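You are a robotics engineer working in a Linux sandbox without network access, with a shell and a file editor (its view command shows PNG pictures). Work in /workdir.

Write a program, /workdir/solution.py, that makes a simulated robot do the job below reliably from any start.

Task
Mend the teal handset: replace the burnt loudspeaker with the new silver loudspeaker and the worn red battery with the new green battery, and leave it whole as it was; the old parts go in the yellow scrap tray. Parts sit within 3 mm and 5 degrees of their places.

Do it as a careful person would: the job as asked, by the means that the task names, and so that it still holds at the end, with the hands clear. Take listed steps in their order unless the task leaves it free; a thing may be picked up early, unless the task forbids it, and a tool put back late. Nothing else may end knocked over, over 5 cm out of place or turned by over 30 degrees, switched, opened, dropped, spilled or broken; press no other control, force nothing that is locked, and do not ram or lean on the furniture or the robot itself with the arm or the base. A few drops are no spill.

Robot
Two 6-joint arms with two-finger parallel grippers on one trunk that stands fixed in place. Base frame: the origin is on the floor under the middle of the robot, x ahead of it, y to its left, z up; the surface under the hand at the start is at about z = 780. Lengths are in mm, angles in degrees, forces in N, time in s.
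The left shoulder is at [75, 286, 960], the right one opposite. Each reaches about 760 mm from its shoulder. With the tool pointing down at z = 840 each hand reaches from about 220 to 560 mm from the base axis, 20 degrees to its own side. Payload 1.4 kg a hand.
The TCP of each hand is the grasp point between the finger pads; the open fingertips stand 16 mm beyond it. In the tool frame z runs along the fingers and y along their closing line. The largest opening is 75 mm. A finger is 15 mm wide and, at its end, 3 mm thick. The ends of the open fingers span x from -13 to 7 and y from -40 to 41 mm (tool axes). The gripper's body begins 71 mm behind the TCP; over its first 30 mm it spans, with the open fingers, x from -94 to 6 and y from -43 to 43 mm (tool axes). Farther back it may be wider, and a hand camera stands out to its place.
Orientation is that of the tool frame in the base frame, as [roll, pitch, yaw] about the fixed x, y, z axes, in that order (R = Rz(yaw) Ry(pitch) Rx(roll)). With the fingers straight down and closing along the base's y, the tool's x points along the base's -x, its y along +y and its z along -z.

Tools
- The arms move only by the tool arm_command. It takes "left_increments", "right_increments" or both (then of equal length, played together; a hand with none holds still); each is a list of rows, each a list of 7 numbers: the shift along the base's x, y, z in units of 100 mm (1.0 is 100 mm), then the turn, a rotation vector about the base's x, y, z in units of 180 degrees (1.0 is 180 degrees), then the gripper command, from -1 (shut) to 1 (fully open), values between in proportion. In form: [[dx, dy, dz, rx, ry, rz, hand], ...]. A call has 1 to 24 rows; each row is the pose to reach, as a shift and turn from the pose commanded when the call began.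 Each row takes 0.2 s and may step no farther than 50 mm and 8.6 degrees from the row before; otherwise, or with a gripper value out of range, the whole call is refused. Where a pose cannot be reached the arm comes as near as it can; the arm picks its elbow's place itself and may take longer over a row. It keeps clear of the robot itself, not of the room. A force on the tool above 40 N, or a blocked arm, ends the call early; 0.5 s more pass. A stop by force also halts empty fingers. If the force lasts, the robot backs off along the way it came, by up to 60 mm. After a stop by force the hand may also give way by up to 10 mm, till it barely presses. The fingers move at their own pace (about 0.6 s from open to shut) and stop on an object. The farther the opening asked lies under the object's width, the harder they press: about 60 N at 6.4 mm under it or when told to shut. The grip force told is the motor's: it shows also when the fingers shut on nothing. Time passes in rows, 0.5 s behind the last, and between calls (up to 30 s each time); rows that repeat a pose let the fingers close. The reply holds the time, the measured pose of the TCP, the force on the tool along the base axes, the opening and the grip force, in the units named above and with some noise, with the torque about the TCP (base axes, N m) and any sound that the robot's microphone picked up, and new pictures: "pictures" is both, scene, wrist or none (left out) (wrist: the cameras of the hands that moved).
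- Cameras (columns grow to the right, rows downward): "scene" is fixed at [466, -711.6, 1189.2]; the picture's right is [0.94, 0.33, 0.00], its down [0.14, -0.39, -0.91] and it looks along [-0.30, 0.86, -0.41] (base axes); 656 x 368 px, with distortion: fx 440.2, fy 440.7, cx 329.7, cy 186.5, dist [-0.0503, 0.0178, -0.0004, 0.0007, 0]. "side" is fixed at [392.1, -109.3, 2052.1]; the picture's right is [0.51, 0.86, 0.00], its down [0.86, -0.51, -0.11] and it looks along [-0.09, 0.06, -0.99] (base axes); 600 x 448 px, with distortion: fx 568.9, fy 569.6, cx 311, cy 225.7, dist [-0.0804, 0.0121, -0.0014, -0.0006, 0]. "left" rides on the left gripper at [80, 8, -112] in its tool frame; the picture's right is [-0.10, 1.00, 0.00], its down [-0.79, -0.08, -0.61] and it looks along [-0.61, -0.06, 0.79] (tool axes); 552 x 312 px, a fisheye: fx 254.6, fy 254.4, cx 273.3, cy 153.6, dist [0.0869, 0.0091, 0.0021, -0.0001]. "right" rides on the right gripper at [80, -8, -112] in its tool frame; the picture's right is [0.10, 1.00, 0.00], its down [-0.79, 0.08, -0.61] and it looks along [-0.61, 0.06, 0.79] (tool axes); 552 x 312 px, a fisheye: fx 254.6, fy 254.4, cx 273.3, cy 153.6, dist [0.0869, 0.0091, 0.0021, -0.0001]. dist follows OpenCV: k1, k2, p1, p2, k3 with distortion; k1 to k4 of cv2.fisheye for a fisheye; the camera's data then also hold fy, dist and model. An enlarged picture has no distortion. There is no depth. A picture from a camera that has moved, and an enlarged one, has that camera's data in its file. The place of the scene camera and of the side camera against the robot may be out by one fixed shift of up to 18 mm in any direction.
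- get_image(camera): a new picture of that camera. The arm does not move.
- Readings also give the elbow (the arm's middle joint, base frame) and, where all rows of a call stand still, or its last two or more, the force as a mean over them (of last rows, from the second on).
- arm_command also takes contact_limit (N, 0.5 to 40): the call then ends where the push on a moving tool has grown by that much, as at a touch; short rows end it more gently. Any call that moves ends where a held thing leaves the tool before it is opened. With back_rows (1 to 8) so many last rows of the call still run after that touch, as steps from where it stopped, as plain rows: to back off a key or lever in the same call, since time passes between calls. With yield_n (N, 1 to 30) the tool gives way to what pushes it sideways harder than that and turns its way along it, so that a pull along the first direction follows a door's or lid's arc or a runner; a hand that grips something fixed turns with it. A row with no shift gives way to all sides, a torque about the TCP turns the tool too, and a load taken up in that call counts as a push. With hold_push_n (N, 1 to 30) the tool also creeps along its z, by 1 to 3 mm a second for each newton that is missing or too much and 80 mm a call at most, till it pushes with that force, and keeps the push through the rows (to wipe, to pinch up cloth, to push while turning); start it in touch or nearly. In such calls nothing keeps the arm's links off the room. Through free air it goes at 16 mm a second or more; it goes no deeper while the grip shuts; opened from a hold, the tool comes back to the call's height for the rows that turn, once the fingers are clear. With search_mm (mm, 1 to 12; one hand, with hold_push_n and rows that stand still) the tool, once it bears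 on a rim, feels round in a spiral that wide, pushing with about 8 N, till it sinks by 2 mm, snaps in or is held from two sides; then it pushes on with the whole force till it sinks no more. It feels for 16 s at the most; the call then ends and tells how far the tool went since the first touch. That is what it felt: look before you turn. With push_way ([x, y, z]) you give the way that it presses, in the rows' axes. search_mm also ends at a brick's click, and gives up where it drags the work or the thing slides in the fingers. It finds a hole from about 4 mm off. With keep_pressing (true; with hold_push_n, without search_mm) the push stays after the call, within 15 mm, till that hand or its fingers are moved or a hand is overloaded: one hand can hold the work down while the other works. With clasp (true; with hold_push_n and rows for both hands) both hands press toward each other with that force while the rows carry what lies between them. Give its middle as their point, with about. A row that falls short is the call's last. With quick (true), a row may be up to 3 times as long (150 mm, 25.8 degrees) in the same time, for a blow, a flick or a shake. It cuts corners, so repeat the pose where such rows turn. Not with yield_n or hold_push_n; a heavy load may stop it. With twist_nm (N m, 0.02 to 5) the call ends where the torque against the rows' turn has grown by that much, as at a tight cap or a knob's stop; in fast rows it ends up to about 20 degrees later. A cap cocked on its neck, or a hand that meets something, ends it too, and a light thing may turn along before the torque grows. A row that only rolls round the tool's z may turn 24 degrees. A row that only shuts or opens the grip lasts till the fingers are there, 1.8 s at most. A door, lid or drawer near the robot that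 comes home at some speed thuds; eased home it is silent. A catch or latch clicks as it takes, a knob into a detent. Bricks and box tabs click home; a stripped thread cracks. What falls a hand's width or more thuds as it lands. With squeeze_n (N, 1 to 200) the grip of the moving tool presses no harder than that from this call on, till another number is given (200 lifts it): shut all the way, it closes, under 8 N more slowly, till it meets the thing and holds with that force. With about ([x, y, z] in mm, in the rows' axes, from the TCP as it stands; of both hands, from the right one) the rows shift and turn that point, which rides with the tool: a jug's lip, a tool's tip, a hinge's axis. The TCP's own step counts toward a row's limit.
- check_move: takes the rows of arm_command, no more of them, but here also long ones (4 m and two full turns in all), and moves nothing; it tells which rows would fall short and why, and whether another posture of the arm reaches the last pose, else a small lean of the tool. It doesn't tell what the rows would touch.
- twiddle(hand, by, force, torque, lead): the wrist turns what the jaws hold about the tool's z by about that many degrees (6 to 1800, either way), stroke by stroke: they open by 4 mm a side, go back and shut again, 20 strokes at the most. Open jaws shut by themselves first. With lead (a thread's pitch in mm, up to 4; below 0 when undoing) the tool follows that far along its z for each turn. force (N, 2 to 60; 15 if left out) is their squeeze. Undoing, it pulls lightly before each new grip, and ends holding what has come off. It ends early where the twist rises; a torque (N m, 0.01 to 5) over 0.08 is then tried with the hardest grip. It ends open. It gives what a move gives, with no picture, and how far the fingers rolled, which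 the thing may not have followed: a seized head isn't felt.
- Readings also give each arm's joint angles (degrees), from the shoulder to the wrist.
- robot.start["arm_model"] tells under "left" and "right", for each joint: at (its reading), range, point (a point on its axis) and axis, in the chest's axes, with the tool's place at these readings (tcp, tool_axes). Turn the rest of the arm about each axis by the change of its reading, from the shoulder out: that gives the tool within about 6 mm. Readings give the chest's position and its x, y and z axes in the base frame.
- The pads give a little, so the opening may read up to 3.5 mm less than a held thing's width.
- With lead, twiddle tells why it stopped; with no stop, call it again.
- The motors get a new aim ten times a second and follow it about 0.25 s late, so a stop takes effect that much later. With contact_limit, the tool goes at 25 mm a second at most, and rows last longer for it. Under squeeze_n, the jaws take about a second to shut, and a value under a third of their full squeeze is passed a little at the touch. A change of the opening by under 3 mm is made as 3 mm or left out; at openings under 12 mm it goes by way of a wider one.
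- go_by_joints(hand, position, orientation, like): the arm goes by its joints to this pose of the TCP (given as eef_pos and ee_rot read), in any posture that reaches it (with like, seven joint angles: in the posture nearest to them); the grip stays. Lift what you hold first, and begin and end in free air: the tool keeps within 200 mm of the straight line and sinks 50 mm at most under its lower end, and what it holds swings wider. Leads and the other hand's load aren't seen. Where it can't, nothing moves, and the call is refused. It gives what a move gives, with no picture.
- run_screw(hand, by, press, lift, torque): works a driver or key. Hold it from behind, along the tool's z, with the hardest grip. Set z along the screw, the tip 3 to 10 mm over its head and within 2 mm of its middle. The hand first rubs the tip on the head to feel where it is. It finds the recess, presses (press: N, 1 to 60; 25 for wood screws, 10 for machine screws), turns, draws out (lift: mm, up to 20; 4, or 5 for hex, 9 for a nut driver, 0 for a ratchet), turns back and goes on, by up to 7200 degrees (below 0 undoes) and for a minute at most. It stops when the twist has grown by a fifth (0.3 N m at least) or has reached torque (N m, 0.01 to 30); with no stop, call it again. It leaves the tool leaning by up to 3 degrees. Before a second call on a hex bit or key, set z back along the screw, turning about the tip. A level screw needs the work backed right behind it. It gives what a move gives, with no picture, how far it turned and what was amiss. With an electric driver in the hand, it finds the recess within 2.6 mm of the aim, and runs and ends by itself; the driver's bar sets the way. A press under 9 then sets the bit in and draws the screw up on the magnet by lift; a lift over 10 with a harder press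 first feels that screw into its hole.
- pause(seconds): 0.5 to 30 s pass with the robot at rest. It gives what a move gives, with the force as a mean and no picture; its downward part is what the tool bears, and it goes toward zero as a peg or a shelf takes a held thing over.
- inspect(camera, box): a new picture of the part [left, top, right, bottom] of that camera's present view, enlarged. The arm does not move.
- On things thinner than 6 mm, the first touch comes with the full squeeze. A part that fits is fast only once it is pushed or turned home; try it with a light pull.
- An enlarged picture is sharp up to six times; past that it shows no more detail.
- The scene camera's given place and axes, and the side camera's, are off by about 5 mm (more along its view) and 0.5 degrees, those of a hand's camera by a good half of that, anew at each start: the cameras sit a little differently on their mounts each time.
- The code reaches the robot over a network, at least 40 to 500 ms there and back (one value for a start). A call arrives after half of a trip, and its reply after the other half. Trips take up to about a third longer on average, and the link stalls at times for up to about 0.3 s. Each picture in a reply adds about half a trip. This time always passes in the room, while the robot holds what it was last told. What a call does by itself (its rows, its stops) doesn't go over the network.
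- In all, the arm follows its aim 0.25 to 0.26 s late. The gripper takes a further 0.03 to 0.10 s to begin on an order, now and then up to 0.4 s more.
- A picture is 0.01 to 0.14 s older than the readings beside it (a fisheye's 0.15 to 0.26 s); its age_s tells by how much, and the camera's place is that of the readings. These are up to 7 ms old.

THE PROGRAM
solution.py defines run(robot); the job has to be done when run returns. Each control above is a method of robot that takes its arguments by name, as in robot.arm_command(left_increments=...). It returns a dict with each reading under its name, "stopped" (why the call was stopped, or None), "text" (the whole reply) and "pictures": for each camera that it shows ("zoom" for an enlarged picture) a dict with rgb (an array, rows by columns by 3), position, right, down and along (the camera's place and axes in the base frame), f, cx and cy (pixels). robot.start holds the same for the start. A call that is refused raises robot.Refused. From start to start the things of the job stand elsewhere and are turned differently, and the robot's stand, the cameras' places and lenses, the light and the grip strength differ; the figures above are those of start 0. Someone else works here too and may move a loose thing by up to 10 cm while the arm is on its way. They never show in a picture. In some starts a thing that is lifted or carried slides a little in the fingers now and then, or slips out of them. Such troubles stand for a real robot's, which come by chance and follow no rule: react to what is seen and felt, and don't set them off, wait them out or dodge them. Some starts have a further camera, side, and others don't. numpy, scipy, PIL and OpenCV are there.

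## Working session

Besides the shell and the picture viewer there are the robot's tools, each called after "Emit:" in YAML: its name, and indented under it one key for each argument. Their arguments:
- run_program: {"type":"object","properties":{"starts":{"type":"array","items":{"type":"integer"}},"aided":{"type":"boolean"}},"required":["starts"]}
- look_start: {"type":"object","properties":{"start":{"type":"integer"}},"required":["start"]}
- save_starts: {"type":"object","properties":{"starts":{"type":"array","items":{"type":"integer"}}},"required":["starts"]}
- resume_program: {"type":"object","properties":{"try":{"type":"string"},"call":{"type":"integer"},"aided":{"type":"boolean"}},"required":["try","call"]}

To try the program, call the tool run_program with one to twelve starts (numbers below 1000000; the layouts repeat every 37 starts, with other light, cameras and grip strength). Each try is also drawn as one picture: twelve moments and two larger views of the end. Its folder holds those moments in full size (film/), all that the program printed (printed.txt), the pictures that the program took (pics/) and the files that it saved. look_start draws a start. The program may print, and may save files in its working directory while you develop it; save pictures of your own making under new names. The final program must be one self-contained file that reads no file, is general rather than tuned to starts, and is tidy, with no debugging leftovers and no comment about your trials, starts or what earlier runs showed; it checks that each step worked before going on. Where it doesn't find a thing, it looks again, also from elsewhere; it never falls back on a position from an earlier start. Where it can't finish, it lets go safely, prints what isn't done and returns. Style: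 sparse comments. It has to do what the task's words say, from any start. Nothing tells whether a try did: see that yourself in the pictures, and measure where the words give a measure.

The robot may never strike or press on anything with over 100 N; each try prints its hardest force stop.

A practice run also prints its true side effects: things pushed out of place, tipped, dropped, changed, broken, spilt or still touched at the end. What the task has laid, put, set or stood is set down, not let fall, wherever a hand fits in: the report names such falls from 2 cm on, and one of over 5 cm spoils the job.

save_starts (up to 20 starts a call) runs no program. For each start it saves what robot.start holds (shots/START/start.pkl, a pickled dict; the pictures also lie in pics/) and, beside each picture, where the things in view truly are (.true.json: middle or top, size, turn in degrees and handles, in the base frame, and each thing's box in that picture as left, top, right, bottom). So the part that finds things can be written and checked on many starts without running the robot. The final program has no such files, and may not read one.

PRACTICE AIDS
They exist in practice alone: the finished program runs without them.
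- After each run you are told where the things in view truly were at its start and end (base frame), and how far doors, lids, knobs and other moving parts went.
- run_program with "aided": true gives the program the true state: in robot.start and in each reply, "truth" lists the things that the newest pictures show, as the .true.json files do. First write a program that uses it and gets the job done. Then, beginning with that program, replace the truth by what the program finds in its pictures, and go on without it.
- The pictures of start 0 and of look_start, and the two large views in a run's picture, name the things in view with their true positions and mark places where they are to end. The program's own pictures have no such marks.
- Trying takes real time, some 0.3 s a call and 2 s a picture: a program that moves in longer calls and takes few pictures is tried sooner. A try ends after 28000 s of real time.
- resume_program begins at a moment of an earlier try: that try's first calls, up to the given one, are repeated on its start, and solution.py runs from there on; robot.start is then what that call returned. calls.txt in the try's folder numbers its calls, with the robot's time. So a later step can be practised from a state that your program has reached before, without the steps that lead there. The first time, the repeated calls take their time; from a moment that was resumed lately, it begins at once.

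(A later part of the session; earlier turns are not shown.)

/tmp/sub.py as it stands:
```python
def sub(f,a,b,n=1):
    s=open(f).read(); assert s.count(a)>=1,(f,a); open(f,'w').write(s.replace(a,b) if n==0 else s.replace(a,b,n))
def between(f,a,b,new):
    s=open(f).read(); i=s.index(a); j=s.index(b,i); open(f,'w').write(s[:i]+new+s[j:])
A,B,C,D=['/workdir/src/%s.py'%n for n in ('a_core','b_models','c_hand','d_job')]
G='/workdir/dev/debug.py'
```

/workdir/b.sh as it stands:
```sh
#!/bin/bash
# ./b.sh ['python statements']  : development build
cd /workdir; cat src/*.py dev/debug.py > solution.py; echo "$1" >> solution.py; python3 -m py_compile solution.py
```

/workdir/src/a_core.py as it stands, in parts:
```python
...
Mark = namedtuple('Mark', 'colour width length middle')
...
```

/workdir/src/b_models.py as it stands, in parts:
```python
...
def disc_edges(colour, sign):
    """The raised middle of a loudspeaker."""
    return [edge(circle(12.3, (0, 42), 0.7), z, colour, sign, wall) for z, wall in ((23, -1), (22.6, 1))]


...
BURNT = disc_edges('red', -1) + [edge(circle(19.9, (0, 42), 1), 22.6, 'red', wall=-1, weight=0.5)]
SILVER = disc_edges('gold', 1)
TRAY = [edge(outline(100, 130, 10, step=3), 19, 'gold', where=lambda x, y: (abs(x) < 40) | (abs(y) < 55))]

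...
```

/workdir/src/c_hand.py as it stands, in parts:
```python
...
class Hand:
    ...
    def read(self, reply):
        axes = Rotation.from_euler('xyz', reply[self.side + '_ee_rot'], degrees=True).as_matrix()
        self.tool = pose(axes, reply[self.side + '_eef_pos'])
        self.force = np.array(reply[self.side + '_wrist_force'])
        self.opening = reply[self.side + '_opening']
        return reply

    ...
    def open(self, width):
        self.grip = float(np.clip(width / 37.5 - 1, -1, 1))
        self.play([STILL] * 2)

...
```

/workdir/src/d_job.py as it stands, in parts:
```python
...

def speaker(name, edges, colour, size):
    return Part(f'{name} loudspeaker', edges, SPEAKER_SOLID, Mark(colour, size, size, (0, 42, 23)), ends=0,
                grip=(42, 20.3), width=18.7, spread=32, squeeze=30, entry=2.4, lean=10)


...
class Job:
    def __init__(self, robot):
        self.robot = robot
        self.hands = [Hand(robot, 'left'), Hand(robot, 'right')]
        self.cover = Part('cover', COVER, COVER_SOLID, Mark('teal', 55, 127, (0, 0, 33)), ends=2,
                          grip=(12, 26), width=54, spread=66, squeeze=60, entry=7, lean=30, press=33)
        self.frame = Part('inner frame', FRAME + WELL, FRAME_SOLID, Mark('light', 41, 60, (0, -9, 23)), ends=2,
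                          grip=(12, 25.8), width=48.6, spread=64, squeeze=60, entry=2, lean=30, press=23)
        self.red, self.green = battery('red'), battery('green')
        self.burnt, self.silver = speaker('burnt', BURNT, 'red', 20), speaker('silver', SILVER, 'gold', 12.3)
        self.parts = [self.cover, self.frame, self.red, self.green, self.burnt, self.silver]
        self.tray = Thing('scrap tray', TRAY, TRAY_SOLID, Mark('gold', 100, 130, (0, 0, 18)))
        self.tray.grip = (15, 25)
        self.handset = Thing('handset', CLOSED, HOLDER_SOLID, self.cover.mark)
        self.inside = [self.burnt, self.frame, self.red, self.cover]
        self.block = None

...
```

```bash
cd /workdir; python3 - <<'E'
exec(open('/tmp/sub.py').read())
between(B,"BURNT = ","TRAY = [","BURNT, SILVER = disc_edges('red', -1), disc_edges('gold', 1)\n")
sub(D,"def speaker(name, edges, colour, size):","def speaker(name, edges, colour):")
sub(D,"Mark(colour, size, size, (0, 42, 23))","Mark(colour, 12.3, 12.3, (0, 42, 23))")
sub(D,"speaker('burnt', BURNT, 'red', 20), speaker('silver', SILVER, 'gold', 12.3)","speaker('burnt', BURNT, 'red'), speaker('silver', SILVER, 'gold')")
E
./b.sh 'TRIES=2; RESUME=("034_start0",7); ALL[0]=1'
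```

```text
(no output)
```

Emit:
resume_program:
  try: "034_start0"
  call: 124
  aided: true

```text
start 0: the program ran to its end; ended at 328 s after 206 calls; force stops 0; side effects: none; picture: runs/036_start0/film.png
truly, at the start (base frame, mm): silver loudspeaker middle [360.0, -188.0, 797.0], turned -60.0 degrees; green battery middle [389.0, -238.0, 797.0], turned -60.0 degrees; teal handset middle [360.0, 0.0, 797.0], turned -90.0 degrees; inner frame middle [360.0, 0.0, 805.0], turned -90.0 degrees; teal cover middle [360.0, 0.0, 809.0], turned -90.0 degrees; yellow scrap tray top [355.0, 190.0, 784.0], turned -90.0 degrees; steel phone holder middle [360.0, 0.0, 789.0], turned -90.0 degrees; spares block middle [373.0, -222.0, 787.0], turned -60.0 degrees; yellow scrap tray middle [355.0, 190.0, 790.0], turned -90.0 degrees; speaker board middle [475.0, 0.0, 781.0], turned -90.0 degrees; soldering iron middle [515.0, 126.0, 811.0], turned 0.0 degrees; iron rest middle [515.0, 135.0, 800.0], turned -90.0 degrees; brass wool middle [625.0, 100.0, 794.0]; brass wool pot middle [625.0, 100.0, 795.0], turned -90.0 degrees; yellow cloth middle [661.0, -234.0, 783.0], its own corners [[580.0, -162.0, 787.0], [590.0, -309.0, 783.0], [737.0, -304.0, 784.0], [724.0, -161.0, 783.0]], 100% lying open; spare battery middle [672.0, -75.0, 782.0], turned 94.0 degrees
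truly, at the end (base frame, mm): silver loudspeaker middle [360.0, 42.0, 800.0], turned -91.0 degrees; green battery middle [360.0, -9.0, 806.0], turned -90.0 degrees; teal handset middle [360.0, 0.0, 797.0], turned -90.0 degrees; inner frame middle [360.0, 0.0, 805.0], turned -90.0 degrees; teal cover middle [360.0, 0.0, 809.0], turned -90.0 degrees; burnt loudspeaker middle [354.0, 231.0, 787.0], turned -90.0 degrees; worn red battery middle [354.0, 173.0, 787.0], turned -90.0 degrees; yellow scrap tray top [355.0, 190.0, 784.0], turned -90.0 degrees; spares block middle [373.0, -222.0, 787.0], turned -60.0 degrees; yellow scrap tray middle [355.0, 190.0, 790.0], turned -90.0 degrees; iron cord middle [502.0, 398.0, 786.0]; soldering iron middle [515.0, 126.0, 811.0], turned 0.0 degrees; iron rest middle [515.0, 135.0, 800.0], turned -90.0 degrees; steel phone holder middle [360.0, 0.0, 789.0], turned -90.0 degrees; station heat knob middle [599.0, 414.0, 807.0], turned to -120.0 degrees (shut -120.0, open 120.0); SIM adapter middle [582.0, 423.0, 781.0], turned 4.0 degrees
truly, parts that move: station heat knob turns from -120 (shut) to 120 (open) degrees: -120 at the start, -120 to -120 on the way, -120 at the end
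Trying again: the grip on the burnt loudspeaker was not right.
The handset is mended and the old parts are in the scrap tray.
```

```bash
cd /workdir && ls && wc -l src/*.py dev/*.py && cat b.sh x.sh && cat src/a_core.py
```

```text
__pycache__
b.sh
camtool.py
dev
mont.py
ov.py
pics
runs
shots
solution.py
src
src_old1
start0
x.sh
   294 src/a_core.py
    99 src/b_models.py
   210 src/c_hand.py
   459 src/d_job.py
    27 dev/align.py
   105 dev/ba.py
    20 dev/ba2.py
   106 dev/debug.py
     7 dev/e1.py
    26 dev/e10.py
    19 dev/e11.py
    17 dev/e12.py
    25 dev/e13.py
    17 dev/e14.py
    16 dev/e15.py
    19 dev/e16.py
    16 dev/e17.py
     7 dev/e18.py
    18 dev/e19.py
    17 dev/e2.py
    11 dev/e3.py
    20 dev/e4.py
    15 dev/e5.py
     6 dev/e6.py
    26 dev/e7.py
    23 dev/e8.py
    68 dev/e9.py
    25 dev/fing.py
    25 dev/fing2.py
    11 dev/k2.py
    23 dev/k3.py
    29 dev/kin.py
    72 dev/lib0.py
    75 dev/lib1.py
   102 dev/m0.py
    41 dev/meas.py
    15 dev/orth.py
    11 dev/t1.py
     8 dev/t2.py
    14 dev/t3.py
    23 dev/t4.py
    12 dev/t5.py
     4 dev/t6.py
   106 dev/vis0.py
  2289 total
#!/bin/bash
# ./b.sh ['python statements']  : development build
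cd /workdir; cat src/*.py dev/debug.py > solution.py; echo "$1" >> solution.py; python3 -m py_compile solution.py
#!/bin/bash
cd /workdir; cat src/*.py dev/debug.py $1 > /tmp/x_$$.py; shift; python3 /tmp/x_$$.py "$@"
"""Replace the loudspeaker and the battery of the teal handset.

Poses are 4 x 4 matrices in mm. Every part is modelled where it sits in the handset: the origin is on
the table under the holder's middle, y runs towards the loudspeaker and z up. A hand's readings are
some millimetres and degrees off, so each hand steers by what its own camera sees of a thing.
"""
from collections import namedtuple

import cv2
import numpy as np
from numpy.linalg import inv, norm
from scipy.ndimage import gaussian_filter1d
from scipy.spatial.transform import Rotation

TABLE = 780.0


class Trouble(Exception):
    """A step that did not work."""


# ---------------------------------------------------------------- geometry

def pose(axes=np.eye(3), at=(0, 0, 0)):
    T = np.eye(4)
    T[:3, :3], T[:3, 3] = axes, at
    return T


def shift(x=0.0, y=0.0, z=0.0):
    return pose(at=(x, y, z))


def turn(x=0.0, y=0.0, z=0.0):
    return pose(Rotation.from_rotvec([x, y, z], degrees=True).as_matrix())


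def apply(T, points):
    return np.asarray(points, float) @ T[:3, :3].T + T[:3, 3]


def rotvec(T):
    return Rotation.from_matrix(T[:3, :3]).as_rotvec(degrees=True)


def yaw_of(T):
    return np.degrees(np.arctan2(T[1, 0], T[0, 0]))


def levelled(T):
    return pose(turn(z=yaw_of(T))[:3, :3], T[:3, 3])


def difference(start, end):
    """Shift and turn from one pose to another, along and about the base's axes."""
    return np.r_[end[:3, 3] - start[:3, 3], rotvec(end @ inv(start))]


def moved(start, way):
    return pose((turn(*way[3:]) @ start)[:3, :3], start[:3, 3] + way[:3])


DOWN = turn(y=180)


# ---------------------------------------------------------------- pictures

COLOURS = {
    'teal': (-1.0, 0.1, 0.9), 'green': (-0.6, 1.2, -0.6), 'red': (1.0, -0.5, -0.5),
    'gold': (0.5, 0.5, -1.0), 'light': (0.33, 0.33, 0.33), 'dim': (1.0, 1.0, 1.0),
}


class View:
    """A picture and its camera."""

    def __init__(self, picture):
        self.rgb, self.f, self.centre = picture['rgb'], picture['f'], np.array([picture['cx'], picture['cy']])
        self.lens, self.dist = picture.get('model'), picture.get('dist')
        u, _, v = np.linalg.svd(np.array([picture['right'], picture['down'], picture['along']], float).T)
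        self.camera = pose(u @ v, picture['position'])
        self.size = np.array(self.rgb.shape[1::-1])
        self.hidden = []
        self.channels = {}

    def pixels(self, X):
        """Pixels of points given in the camera's frame."""
        if self.dist is None:
            return X[:, :2] / X[:, 2:] * self.f + self.centre
        k, r = self.dist, np.maximum(norm(X[:, :2], axis=1), 1e-9)
        angle = np.arctan2(r, X[:, 2])
        if self.lens == 'fisheye':
            radius = angle * (1 + k[0] * angle ** 2 + k[1] * angle ** 4)
        else:
            t = np.tan(np.minimum(angle, 1.1))
            radius = t * (1 + k[0] * t ** 2 + k[1] * t ** 4)
        return X[:, :2] * (radius / r)[:, None] * self.f + self.centre

    def channel(self, name):
        if name not in self.channels:
            rgb = cv2.GaussianBlur(self.rgb.astype(np.float32), (0, 0), 0.7)
            if name == 'steel':
                self.channels[name] = 5 * (rgb[..., 2] - rgb[..., 0]) / (rgb[..., 2] + rgb[..., 0] + 20)
            else:
                self.channels[name] = rgb @ np.float32(COLOURS[name]) / 100
        return self.channels[name]

    def sample(self, name, u):
        u = u.astype(np.float32)
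        return cv2.remap(self.channel(name), u[..., 0], u[..., 1], cv2.INTER_LINEAR, borderMode=cv2.BORDER_REPLICATE)

    def shows(self, X, solids=()):
        """Which points lie in the picture and outside the outlines of the convex solids."""
        mask = np.zeros(self.rgb.shape[:2], np.uint8)
        for solid in list(solids) + self.hidden:
            solid = solid[solid[:, 2] > 5]
            if len(solid) > 2:
                hull = cv2.convexHull(self.pixels(solid).clip(-2e4, 2e4).astype(np.int32))
                cv2.fillConvexPoly(mask, hull, 1)
                cv2.polylines(mask, [hull], True, 1, 6)
        u = self.pixels(X)
        seen = (u > 3).all(1) & (u < self.size - 4).all(1) & (X[:, 2] > 10)
        seen[seen] = mask[u[seen, 1].astype(int), u[seen, 0].astype(int)] == 0
        return seen


# ---------------------------------------------------------------- fitting edges

# The colour channel falls (sign 1) or rises (sign -1) along `out`. `wall` keeps only the points whose
# wall faces the camera (1) or faces away (-1); `under` are solids of the same model that hide them.
Edge = namedtuple('Edge', 'points along out channel sign wall weight under')
Fit = namedtuple('Fit', 'pose share count')


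def outline(width, length, radius, middle=(0, 0), step=2.0):
    """Points and outward normals round a rectangle with rounded corners."""
    points, normals = [], []
    for k, corner in enumerate(((1, 1), (-1, 1), (-1, -1), (1, -1))):
        n = np.array([np.cos(k * np.pi / 2), np.sin(k * np.pi / 2)])
        reach, half = (width / 2, length / 2 - radius) if k % 2 == 0 else (length / 2, width / 2 - radius)
        count = int(2 * half / step + 0.5)
        for s in (np.arange(count) + 0.5) / max(count, 1):
            points.append(n * reach + np.array([-n[1], n[0]]) * (2 * s - 1) * half)
            normals.append(n)
        count = int(radius * np.pi / 2 / step + 0.5)
        for s in (np.arange(count) + 0.5) / max(count, 1):
            n = np.array([np.cos((k + s) * np.pi / 2), np.sin((k + s) * np.pi / 2)])
            points.append(np.multiply(corner, (width / 2 - radius, length / 2 - radius)) + radius * n)
            normals.append(n)
    return np.array(points) + middle, np.array(normals)


def circle(diameter, middle=(0, 0), step=1.5):
    return outline(diameter, diameter, diameter / 2, middle, step)


def joined(outlines):
    return tuple(np.concatenate(column) for column in zip(*outlines))


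def edge(shape, z, channel, sign=1, wall=0, weight=1.0, where=None, under=()):
    points, normals = shape
    keep = slice(None) if where is None else where(*points.T)
    points, normals = np.insert(points[keep], 2, z, axis=1), np.insert(normals[keep], 2, 0, axis=1)
    return Edge(points, np.cross([0, 0, 1], normals), normals, channel, sign, wall, weight, under)


def prism(width, length, radius, bottom, top, middle=(0, 0)):
    points = outline(width, length, radius, middle, 3)[0]
    return np.concatenate([np.insert(points, 2, z, axis=1) for z in (bottom, top)])


def visible(view, T, e):
    """The visible points of an edge, with their pixels and their normals in the picture."""
    keep = e.wall * ((inv(T)[:3, 3] - e.points) * e.out).sum(1) >= 0
    keep &= view.shows(apply(T, e.points), [apply(T, solid) for solid in e.under])
    points = e.points[keep]
    u = view.pixels(apply(T, points))
    n = (view.pixels(apply(T, points + 0.1 * e.along[keep])) - u)[:, ::-1] * [1, -1]
    n *= np.sign(((view.pixels(apply(T, points + 0.1 * e.out[keep])) - u) * n).sum(1))[:, None]
    return points, u, n / np.maximum(norm(n, axis=1), 1e-9)[:, None]


def strongest(view, e, u, n, radius):
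    """The strongest step of the edge's colour along each normal, and whether it is clear."""
    s = np.arange(-radius - 2, radius + 2.01, 0.5)
    grid, side = u[:, None] + n[:, None] * s[None, :, None], (n[:, ::-1] * [1, -1])[:, None]
    profile = sum(view.sample(e.channel, grid + k * side) for k in (-1.5, 0, 1.5)) / 3
    step = -2 * e.sign * gaussian_filter1d(profile, 1.5, axis=1, order=1)
    k, i = step[:, 4:-4].argmax(1) + 4, np.arange(len(u))
    a, b, c = step[i, k - 1], step[i, k], step[i, k + 1]
    offset = s[k] + 0.25 * (a - c) / np.minimum(a - 2 * b + c, -1e-6)
    return u + n * offset.clip(-radius, radius)[:, None], (b > 0.035) & (abs(offset) < radius)


def fit(view, model, guess, radii=(12, 6, 3, 2), stiff=0.5):
    """Pose of a model near the guess. `stiff` holds its turn to the guess, in pixels a degree."""
    T = first = inv(view.camera) @ guess
    prior = np.repeat([(57.3 * stiff) ** 2, 0.0025], 3)
    for radius in radii:
        rows = []
        for e in model:
            points, u, n = visible(view, T, e)
            if len(points):
                found, clear = strongest(view, e, u, n, radius)
                rows.append((points, found, n, clear * e.weight))
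        if not rows:
            return Fit(guess, 0.0, 0)
        points, found, n, weight = (np.concatenate(column) for column in zip(*rows))
        for k in range(8):
            X = apply(T, points)
            middle, miss = X.mean(0), ((view.pixels(X) - found) * n).sum(1)
            J = np.c_[n / X[:, 2:], -(n * X[:, :2]).sum(1) / X[:, 2] ** 2] * view.f
            J = np.c_[np.cross(X - middle, J), J]
            w = weight / (1 + (miss / max(0.8, radius / (1.5 + 0.5 * k))) ** 2) ** 2
            away = np.r_[np.radians(rotvec(T @ inv(first))), middle - apply(first, points).mean(0)]
            d = -np.linalg.solve(J.T @ (J * w[:, None]) + np.diag(prior), J.T @ (w * miss) + prior * away)
            T = shift(*(middle + d[3:])) @ turn(*np.degrees(d[:3])) @ shift(*-middle) @ T
    good = (weight > 0) & (abs(miss) < max(1.3, 0.25 * view.f / middle[2]))
    return Fit(view.camera @ T, good.mean(), int(good.sum()))


def slide(view, model, guess, reach, step):
    """The guess, slid in its own plane to where the picture fits the model best, and the score there."""
    steps = np.arange(-reach, reach + 0.1, step)
    moves = np.stack(np.meshgrid(steps, steps), -1).reshape(-1, 2)
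    T, score = inv(view.camera) @ guess, np.zeros(len(moves))
    for e in model:
        points, _, n = (column[::2] for column in visible(view, T, e))
        if len(points):
            X = apply(T, points)[None] + (moves @ T[:3, :2].T)[:, None]
            u = view.pixels(X.reshape(-1, 3)).reshape(len(moves), -1, 2)
            n = n * max(2, 0.7 * step * view.f / X[..., 2].mean())
            contrast = e.sign * (view.sample(e.channel, u - n) - view.sample(e.channel, u + n))
            score += e.weight * contrast.clip(-0.1, 0.3).sum(1)
    return score.max(), guess @ shift(*moves[score.argmax()])


def match(view, model, guess, yaws):
    """The best fit of a model within a centimetre or two of the guess."""
    middle = apply(guess, np.concatenate([e.points for e in model]).mean(0))
    ray = view.camera[:3, 3] - middle
    scale = view.f / norm(ray)
    radii = (int(np.clip(2.2 * scale, 6, 26)), int(np.clip(scale, 4, 10)), 3, 2)
    fits = [fit(view, model, slide(view, model, guess, 4.8, 0.8)[1], radii)]
    if fits[0].share < 0.93:
        starts = [slide(view, model, shift(*(middle + rise * ray / norm(ray))) @ turn(z=yaw) @ shift(*-middle) @ guess, 14, 1.75)
                  for yaw in yaws for rise in (-24, -12, 0, 12, 24)]
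        fits += [fit(view, model, start, radii) for _, start in sorted(starts, key=lambda start: -start[0])[:3]]
        fits.append(fit(view, model, max(fits, key=merit).pose, radii))
    return max(fits, key=merit)


def merit(found):
    return found.share * found.count


# ---------------------------------------------------------------- finding by colour

# A patch of colour that gives a thing away: its size, and its middle in the thing's frame.
Mark = namedtuple('Mark', 'colour width length middle')


def from_above(view, centre, reach, step):
    """The picture laid on the level plane through the centre: rows along y, columns along x."""
    steps = np.arange(-reach, reach + 0.1, step)
    grid = np.stack(np.broadcast_arrays(steps[None], steps[:, None], 0.0), -1) + centre
    X = apply(inv(view.camera), grid.reshape(-1, 3))
    u = view.pixels(X).reshape(len(steps), -1, 2).astype(np.float32)
    return cv2.remap(view.rgb, u, None, cv2.INTER_LINEAR).astype(np.float32), view.shows(X).reshape(u.shape[:2])


def patches(view, mark, centre, reach=220):
    """The misfit and pose of patches like the mark, the likeliest first."""
    step = min(2, mark.width / 12)
    rgb, seen = from_above(view, centre, reach, step)
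    tint = rgb @ np.float32(COLOURS[mark.colour]) / (rgb.mean(2) + 20 if mark.colour != 'light' else 255)
    tint, found = cv2.GaussianBlur(tint, (0, 0), 0.8) * seen, []
    for level in np.arange(0.15, 1.3, 0.1):
        for contour in cv2.findContours(np.uint8(tint > level), cv2.RETR_LIST, cv2.CHAIN_APPROX_SIMPLE)[0]:
            at, size, angle = cv2.minAreaRect(contour)
            size = (np.array(size) + 1) * step
            if size[0] > size[1]:
                size, angle = size[::-1], angle + 90
            misfit = abs(np.log(size / (mark.width, mark.length))).sum()
            misfit += max(0, 0.7 - cv2.contourArea(contour) * step ** 2 / (size - step + 1e-6).prod())
            at = np.array(at) * step - reach
            if misfit < 0.8:
                found.append((misfit + norm(at) / reach / 4 - 0.8 * level, at, (angle + 90) % 180 - 90))
    kept = []
    for misfit, at, angle in sorted(found, key=lambda f: f[0]):
        if all(norm(at - other) > mark.width / 2 for _, other, _ in kept):
            kept.append((misfit, at, angle))
    return [(misfit, shift(*centre) @ shift(*at) @ turn(z=angle)) for misfit, at, angle in kept]
```

```bash
cd /workdir && cat src/b_models.py src/c_hand.py
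```

```text
# ---------------------------------------------------------------- models

def holder_edges(under):
    jaws = outline(33.45, 152.45, 0.3, step=1)
    return [
        edge(jaws, 18.7, 'light', wall=-1, where=lambda x, y: abs(y) > 65, under=under),
        edge(jaws, 18, 'light', wall=1, weight=0.3, where=lambda x, y: (abs(y) > 65) & (abs(x) > 5), under=under),
        edge(outline(40, 127.45, 0, step=1.5), 18.7, 'light', sign=-1, wall=1, where=lambda x, y: abs(x) < 15, under=under),
        edge(outline(91.9, 176, 6.3, step=3), 11.35, 'steel', wall=-1, weight=0.3,
             where=lambda x, y: (y > 0) | (abs(x) > 9), under=under),
        edge(outline(54.1, 125.7, 7), 12.7, 'teal', wall=1, weight=0.5, where=lambda x, y: abs(x) > 19),
    ]


def pad_edges(opening):
    """The outline of the two fingertips against the teal cover, in the frame of their flat ends."""
    points, along, out = [], [], []
    for side in (1, -1):
        y = side * opening / 2
        for a, b, n, count in (((4.5, y, 0), (-4.5, y, 0), (0, -side, 0), 10),
                               ((-6.5, y, -1), (-14, y, -7.5), (0, -side, 0), 6),
                               ((5.3, y + 0.4 * side, 0), (5.3, y + 0.9 * side, 0), (1, 0, 1), 3),
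                               ((5.7, y + 1.7 * side, 0.25), (5.7, y + 2.2 * side, 0.25), (1, 0, 1), 3)):
            points += list(np.linspace(a, b, count))
            along += [np.subtract(b, a)] * count
            out += [n] * count
    return [Edge(np.array(points), np.array(along), np.array(out, float), 'teal', -1, 0, 1.0, ())]


def finger_solids(opening):
    profile = ((7, -7, 1, 4), (7, -35, -24, 9), (7, -95, -61, 30))
    solids = [np.array([(x, side * (opening / 2 + t), z) for near, far, z, thick in pair
                        for x in (near, far) for t in (-1, thick)])
              for side in (1, -1) for pair in (profile[:2], profile[1:])]
    return solids + [np.array([(x, y, z) for x in (7, -95) for y in (-60, 60) for z in (-61, -86)], float)]


def polygon(corners, step=1.5):
    """Points and outward normals along corners given anticlockwise."""
    sides = []
    for a, b in zip(np.array(corners, float), np.roll(corners, -1, axis=0)):
        count = int(norm(b - a) / step)
        sides.append((np.linspace(a, b, count + 2)[1:-1], np.tile((b - a)[::-1] * [1, -1] / norm(b - a), (count, 1))))
    return joined(sides)


def battery_edges(colour):
    return [
        edge(outline(42, 60.7, 1, (0, -8.95)), 28.8, colour, wall=-1),
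        edge(outline(16.9, 12.4, 1.2, (0.05, -11.3), 1.5), 29.1, colour, sign=-1, weight=0.5),
        edge(outline(19.4, 6.8, 0, (-7.55, 13.55), 1.5), 29.1, colour, sign=-1),
    ]


def disc_edges(colour, sign):
    """The raised middle of a loudspeaker."""
    return [edge(circle(12.3, (0, 42), 0.7), z, colour, sign, wall) for z, wall in ((23, -1), (22.6, 1))]


COVER_SOLID = prism(55, 126.8, 7, 24, 33)
FRAME_SOLID = np.r_[prism(54, 126, 7, 21, 23), prism(49.6, 122, 6, 19, 31)]
BATTERY_SOLID = prism(42, 60.7, 1, 23, 29, (0, -8.95))
SPEAKER_SOLID = prism(20, 20, 10, 17, 23, (0, 42))
BODY_SOLID = prism(54, 126, 7, 12, 21)
HOLDER_SOLID = np.r_[prism(92, 176, 6, 0, 12), COVER_SOLID]
TRAY_SOLID = prism(100, 130, 10, 0, 20)
BLOCK_SOLID = prism(84, 120, 1, 9, 15, (-6, 12.5))

COVER = [
    edge(outline(55.05, 126.4, 7), 32.3, 'teal', wall=-1),
    edge(outline(55, 126.6, 7), 24.2, 'teal', wall=1, weight=0.4),
    edge(circle(8.35, (18.1, 41.05), 0.8), 32.9, 'light'),
    edge(circle(6.1, (18.1, 41.05), 0.8), 32.9, 'light', sign=-1),
]
CONTACTS = joined([outline(3, 4.2, 0, (x, -41.9), 1.2) for x in (-15.95, -10.9, -5.9)])
FRAME = [
    edge(circle(8.35, (14.9, 40.9), 1), 31.05, 'light'),
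    edge(circle(6.65, (14.9, 40.9), 1), 31.05, 'light', sign=-1),
    edge(CONTACTS, 31.05, 'gold', weight=0.5, where=lambda x, y: y < -40),
]
WELL = [
    edge(outline(41.1, 60, 1, (0, -8.9)), 22.75, 'light', wall=-1),
    edge(outline(42.7, 61.75, 0, (0, -8.8)), 31, 'light', wall=1, where=lambda x, y: (y < -23) | (y > 5)),
    edge(polygon([(0.05, -32.9), (4.1, -22.1), (-4, -22.1)]), 22.7, 'light', sign=-1),
]
RIM = [
    edge(outline(54, 126, 7, (0, 0.1)), 21, 'teal', wall=-1),
    edge(outline(49.5, 121.6, 5.1), 20.9, 'teal', sign=-1, weight=0.5),
    edge(outline(36.2, 29.55, 0.5, (0, -4.9)), 17.05, 'light'),
]
SEAM = [edge(outline(53.6, 125.4, 7, (0.1, 0.2)), 20.6, 'teal', sign=-1, wall=1, weight=0.5)]
SOCKET = [edge(circle(24.4, (0, 42)), 19.25, 'green', sign=-1, wall=-1, under=[SPEAKER_SOLID])]
BURNT, SILVER = disc_edges('red', -1), disc_edges('gold', 1)
TRAY = [edge(outline(100, 130, 10, step=3), 19, 'gold', where=lambda x, y: (abs(x) < 40) | (abs(y) < 55))]

CLOSED = holder_edges([BODY_SOLID, COVER_SOLID]) + COVER
FRAMED = holder_edges([BODY_SOLID, FRAME_SOLID]) + FRAME + SEAM
BARE = holder_edges([BODY_SOLID]) + RIM

# ---------------------------------------------------------------- hands

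CARRY = 43
STILL = np.zeros(6)


class Hand:
    """One arm. Its `pose` is that of the middle between the fingers' flat ends."""

    def __init__(self, robot, side):
        self.robot, self.side = robot, side
        self.sign = 1 if side == 'left' else -1
        self.offset, self.bend, self.tip = np.eye(4), np.eye(4), shift(z=16)
        self.grip, self.resting = 1.0, False
        self.load, self.held, self.pushed = None, None, np.zeros(3)
        self.read(robot.start)
        self.aim, self.samples = self.tool, 1
        self.joints = robot.start['arm_model'][side]
        self.chest = np.array(robot.start['chest position'])
        self.eye = View(robot.start['pictures'][side])
        self.mount = inv(self.tool) @ self.eye.camera

    def read(self, reply):
        axes = Rotation.from_euler('xyz', reply[self.side + '_ee_rot'], degrees=True).as_matrix()
        self.tool = pose(axes, reply[self.side + '_eef_pos'])
        self.force = np.array(reply[self.side + '_wrist_force'])
        self.opening = reply[self.side + '_opening']
        return reply

    @property
    def frame(self):
        """The tool's pose with the known errors of the readings taken out."""
        return self.offset @ self.tool @ self.bend

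    @property
    def pose(self):
        return self.frame @ self.tip

    def reading_for(self, goal):
        return inv(self.offset) @ goal @ inv(self.bend @ self.tip)

    def straighten(self, seen, yaw):
        """Learn the wrist's error from a level thing, and return where that thing then is."""
        wrist = self.frame @ shift(z=-150)
        swing = moved(wrist, np.r_[0, 0, 0, rotvec(turn(z=yaw) @ inv(seen))]) @ inv(wrist)
        self.bend = self.bend @ inv(self.frame) @ swing @ self.frame
        return swing @ seen

    def play(self, rows, **options):
        """Rows of shift (mm) and turn (degrees) from the pose commanded now."""
        sent = [[float(v) for v in (*np.divide(row[:3], 100), *np.divide(row[3:], 180), self.grip)] for row in rows]
        reply = self.read(self.robot.arm_command(**{self.side + '_increments': sent}, **options))
        self.resting = False
        if reply['stopped'] or 'out of reach' in reply['text']:
            self.aim, self.samples = self.tool, 0
        else:
            self.aim = moved(self.aim, rows[-1])
        if self.load:
            self.load.pose = self.pose @ inv(self.held)
            if self.opening < self.load.width - 4:
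                part, self.load = self.load, None
                part.pose = part.lying(part.pose)
                raise Trouble(f'the {part.name} slipped out of the fingers')
        return reply

    def move(self, goal, step=35.0, rest=0):
        """Go through free air. The joints stick and slip, so the commanded pose is averaged over moves."""
        way = difference(self.aim, self.reading_for(goal))
        count = int(np.clip(np.ceil(max(norm(way[:3]) / step, norm(way[3:]) / 7.5)), 1, 24 - rest))
        reply = self.play([way * min(1, (k + 1) / count) for k in range(count + rest)])
        if reply['stopped']:
            raise Trouble(f'the {self.side} hand was stopped on its way')
        lag = difference(self.aim, self.tool)
        self.samples = 1 if norm(lag[:3]) > 5 else min(self.samples + 1, 3)
        self.aim = moved(self.aim, lag / self.samples)

    def nudge(self, way, rows=2, **options):
        """Shift the commanded pose, also against what the hand touches."""
        return self.play([np.r_[np.multiply(way, min(1, (k + 1) / rows)), 0, 0, 0] for k in range(rows + 1)], **options)

    def clear_height(self):
        if self.load:
            return TABLE + CARRY + self.held[2, 3] - self.load.bottom
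        return TABLE + 70

    def rise(self):
        lack = self.clear_height() - self.pose[2, 3]
        if lack > 4:
            self.move(shift(z=lack) @ self.pose, step=10 if self.load else 25)

    def travel(self, goal):
        """Go over the things on the table to the goal, or to the clear height above it."""
        self.rise()
        goal = shift(z=max(0, self.clear_height() - goal[2, 3])) @ goal
        for _ in range(2):
            if norm(difference(self.pose, goal)) > 4:
                self.move(goal, step=20 if self.load else 35)

    def rest(self):
        if not self.resting:
            self.travel(shift(260, 320 * self.sign, TABLE + 170) @ self.grasp(0, 0, 0))
            self.resting = True

    def open(self, width):
        self.grip = float(np.clip(width / 37.5 - 1, -1, 1))
        self.play([STILL] * 2)

    def shut(self, force):
        self.grip = -1.0
        self.play([STILL] * 3, squeeze_n=force)

    def touch_down(self):
        """Sink till what the hand holds stands on something."""
        for _ in range(5):
            before = self.pose[2, 3]
            if self.nudge((0, 0, -24), 12, contact_limit=10)['stopped'] and before - self.pose[2, 3] < 2:
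                return
            if self.pose[2, 3] < TABLE - 20:
                break
        raise Trouble('nothing to set the part down on')

    def release(self):
        part, self.load = self.load, None
        self.open(part.spread)
        self.rise()

    def push(self, way, force, depth):
        """Press on step by step, up to a force or a snap, and tell whether it snapped."""
        while norm(self.pushed) < depth:
            reply = self.nudge(way)
            self.pushed = np.zeros(3) if reply['stopped'] else self.pushed + way
            if 'snap' in reply['text']:
                return True
            if reply['stopped'] or 'out of reach' in reply['text'] or self.force[2] > force:
                break
        return False

    def ease(self):
        """Take back the push."""
        back, self.pushed = -self.pushed * (0.85, 0.85, 1), np.zeros(3)
        if back.any():
            self.nudge(back, int(norm(back) / 6) + 1)
            self.aim, self.samples = self.tool, 0

    def view(self, picture):
        view = View(picture)
        view.camera = self.frame @ inv(self.tool) @ view.camera
        self.hide_in(view)
        return view

    def hide_in(self, view):
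        view.hidden += [apply(inv(view.camera) @ self.pose, solid) for solid in finger_solids(self.opening)]

    def look_around(self):
        return self.view(self.robot.get_image(camera=self.side)['pictures'][self.side])

    def look(self, points, margin=14):
        """An enlarged picture of these points."""
        u = self.eye.pixels(apply(inv(self.frame @ self.mount), points))
        margin = np.maximum(margin, 36 - np.ptp(u, axis=0) / 2)
        low = np.clip(u.min(0) - margin, 0, self.eye.size - 40)
        high = np.clip(u.max(0) + margin, low + 40, self.eye.size)
        return self.view(self.robot.inspect(camera=self.side, box=[float(v) for v in (*low, *high)])['pictures']['zoom'])

    def find_tips(self, axes, background):
        """Measure where the fingertips are for the camera, against a plain teal spot."""
        ray = axes @ (-0.55, 0, 0.83)
        self.move(pose(axes, background + ray * 22 / ray[2]))
        self.open(24)
        view = self.look(apply(self.pose, [(x, y, 0) for x in (-22, 18) for y in (-25, 25)]), 0)
        view.hidden = []
        found = fit(view, pad_edges(self.opening), self.pose, (60, 60, 60, 50, 20, 6, 3), stiff=100)
        tip = inv(self.frame) @ found.pose
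        if found.share < 0.6 or norm(tip[:3, 3] - (0, 0, 16)) > 15:
            raise Trouble(f'the {self.side} fingertips were not made out')
        self.tip = shift(*tip[:3, 3])

    def grasp(self, y, z, lean, yaw=0):
        """Pose of the fingers across a part, with their lowest corner at z. They lean away from the camera."""
        above = shift(0, y, z + 5.3 * np.sin(np.radians(lean))) @ turn(z=self.sign * (yaw - 90)) @ DOWN
        return above @ shift(x=-min(0.3 * lean, 2.4)) @ turn(y=-lean)

    def reaches(self, goal, spare=4.0):
        """Whether the joints can take this pose with some degrees to spare."""
        used = [j for j, (low, high) in enumerate(self.joints['range']) if high > low]
        axes, points, at, limits = (np.array(self.joints[key], float)[used] for key in ('axis', 'point', 'at', 'range'))
        rest = pose(np.transpose(self.joints['tool_axes']), self.joints['tcp'])
        goal = shift(*-self.chest) @ self.reading_for(goal)
        q = at.copy()
        for _ in range(25):
            T, lines = np.eye(4), []
            for axis, point, angle in zip(axes, points, q - at):
                lines.append((T[:3, :3] @ axis, apply(T, point)))
                spin = cv2.Rodrigues(axis * np.radians(angle))[0]
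                T = T @ pose(spin, point - spin @ point)
            T = T @ rest
            miss = difference(T, goal) * (1, 1, 1, 3, 3, 3)
            if norm(miss) < 0.5:
                return bool((q > limits[:, 0] + spare).all() and (q < limits[:, 1] - spare).all())
            J = np.array([np.r_[np.radians(np.cross(axis, T[:3, 3] - point)), 3 * axis] for axis, point in lines]).T
            q = q + np.linalg.solve(J.T @ J + 0.05 * np.eye(len(q)), J.T @ miss).clip(-15, 15)
        return False

    def lean_for(self, places, y, z, yaw=0, most=40):
        """The least lean with which a part can be gripped at all these places, and lifted."""
        for lean in range(0, most + 1, 2):
            if all(self.reaches(shift(z=h) @ place @ self.grasp(y, z, lean, yaw)) for h in (35, 0) for place in places):
                return lean
        return None
```

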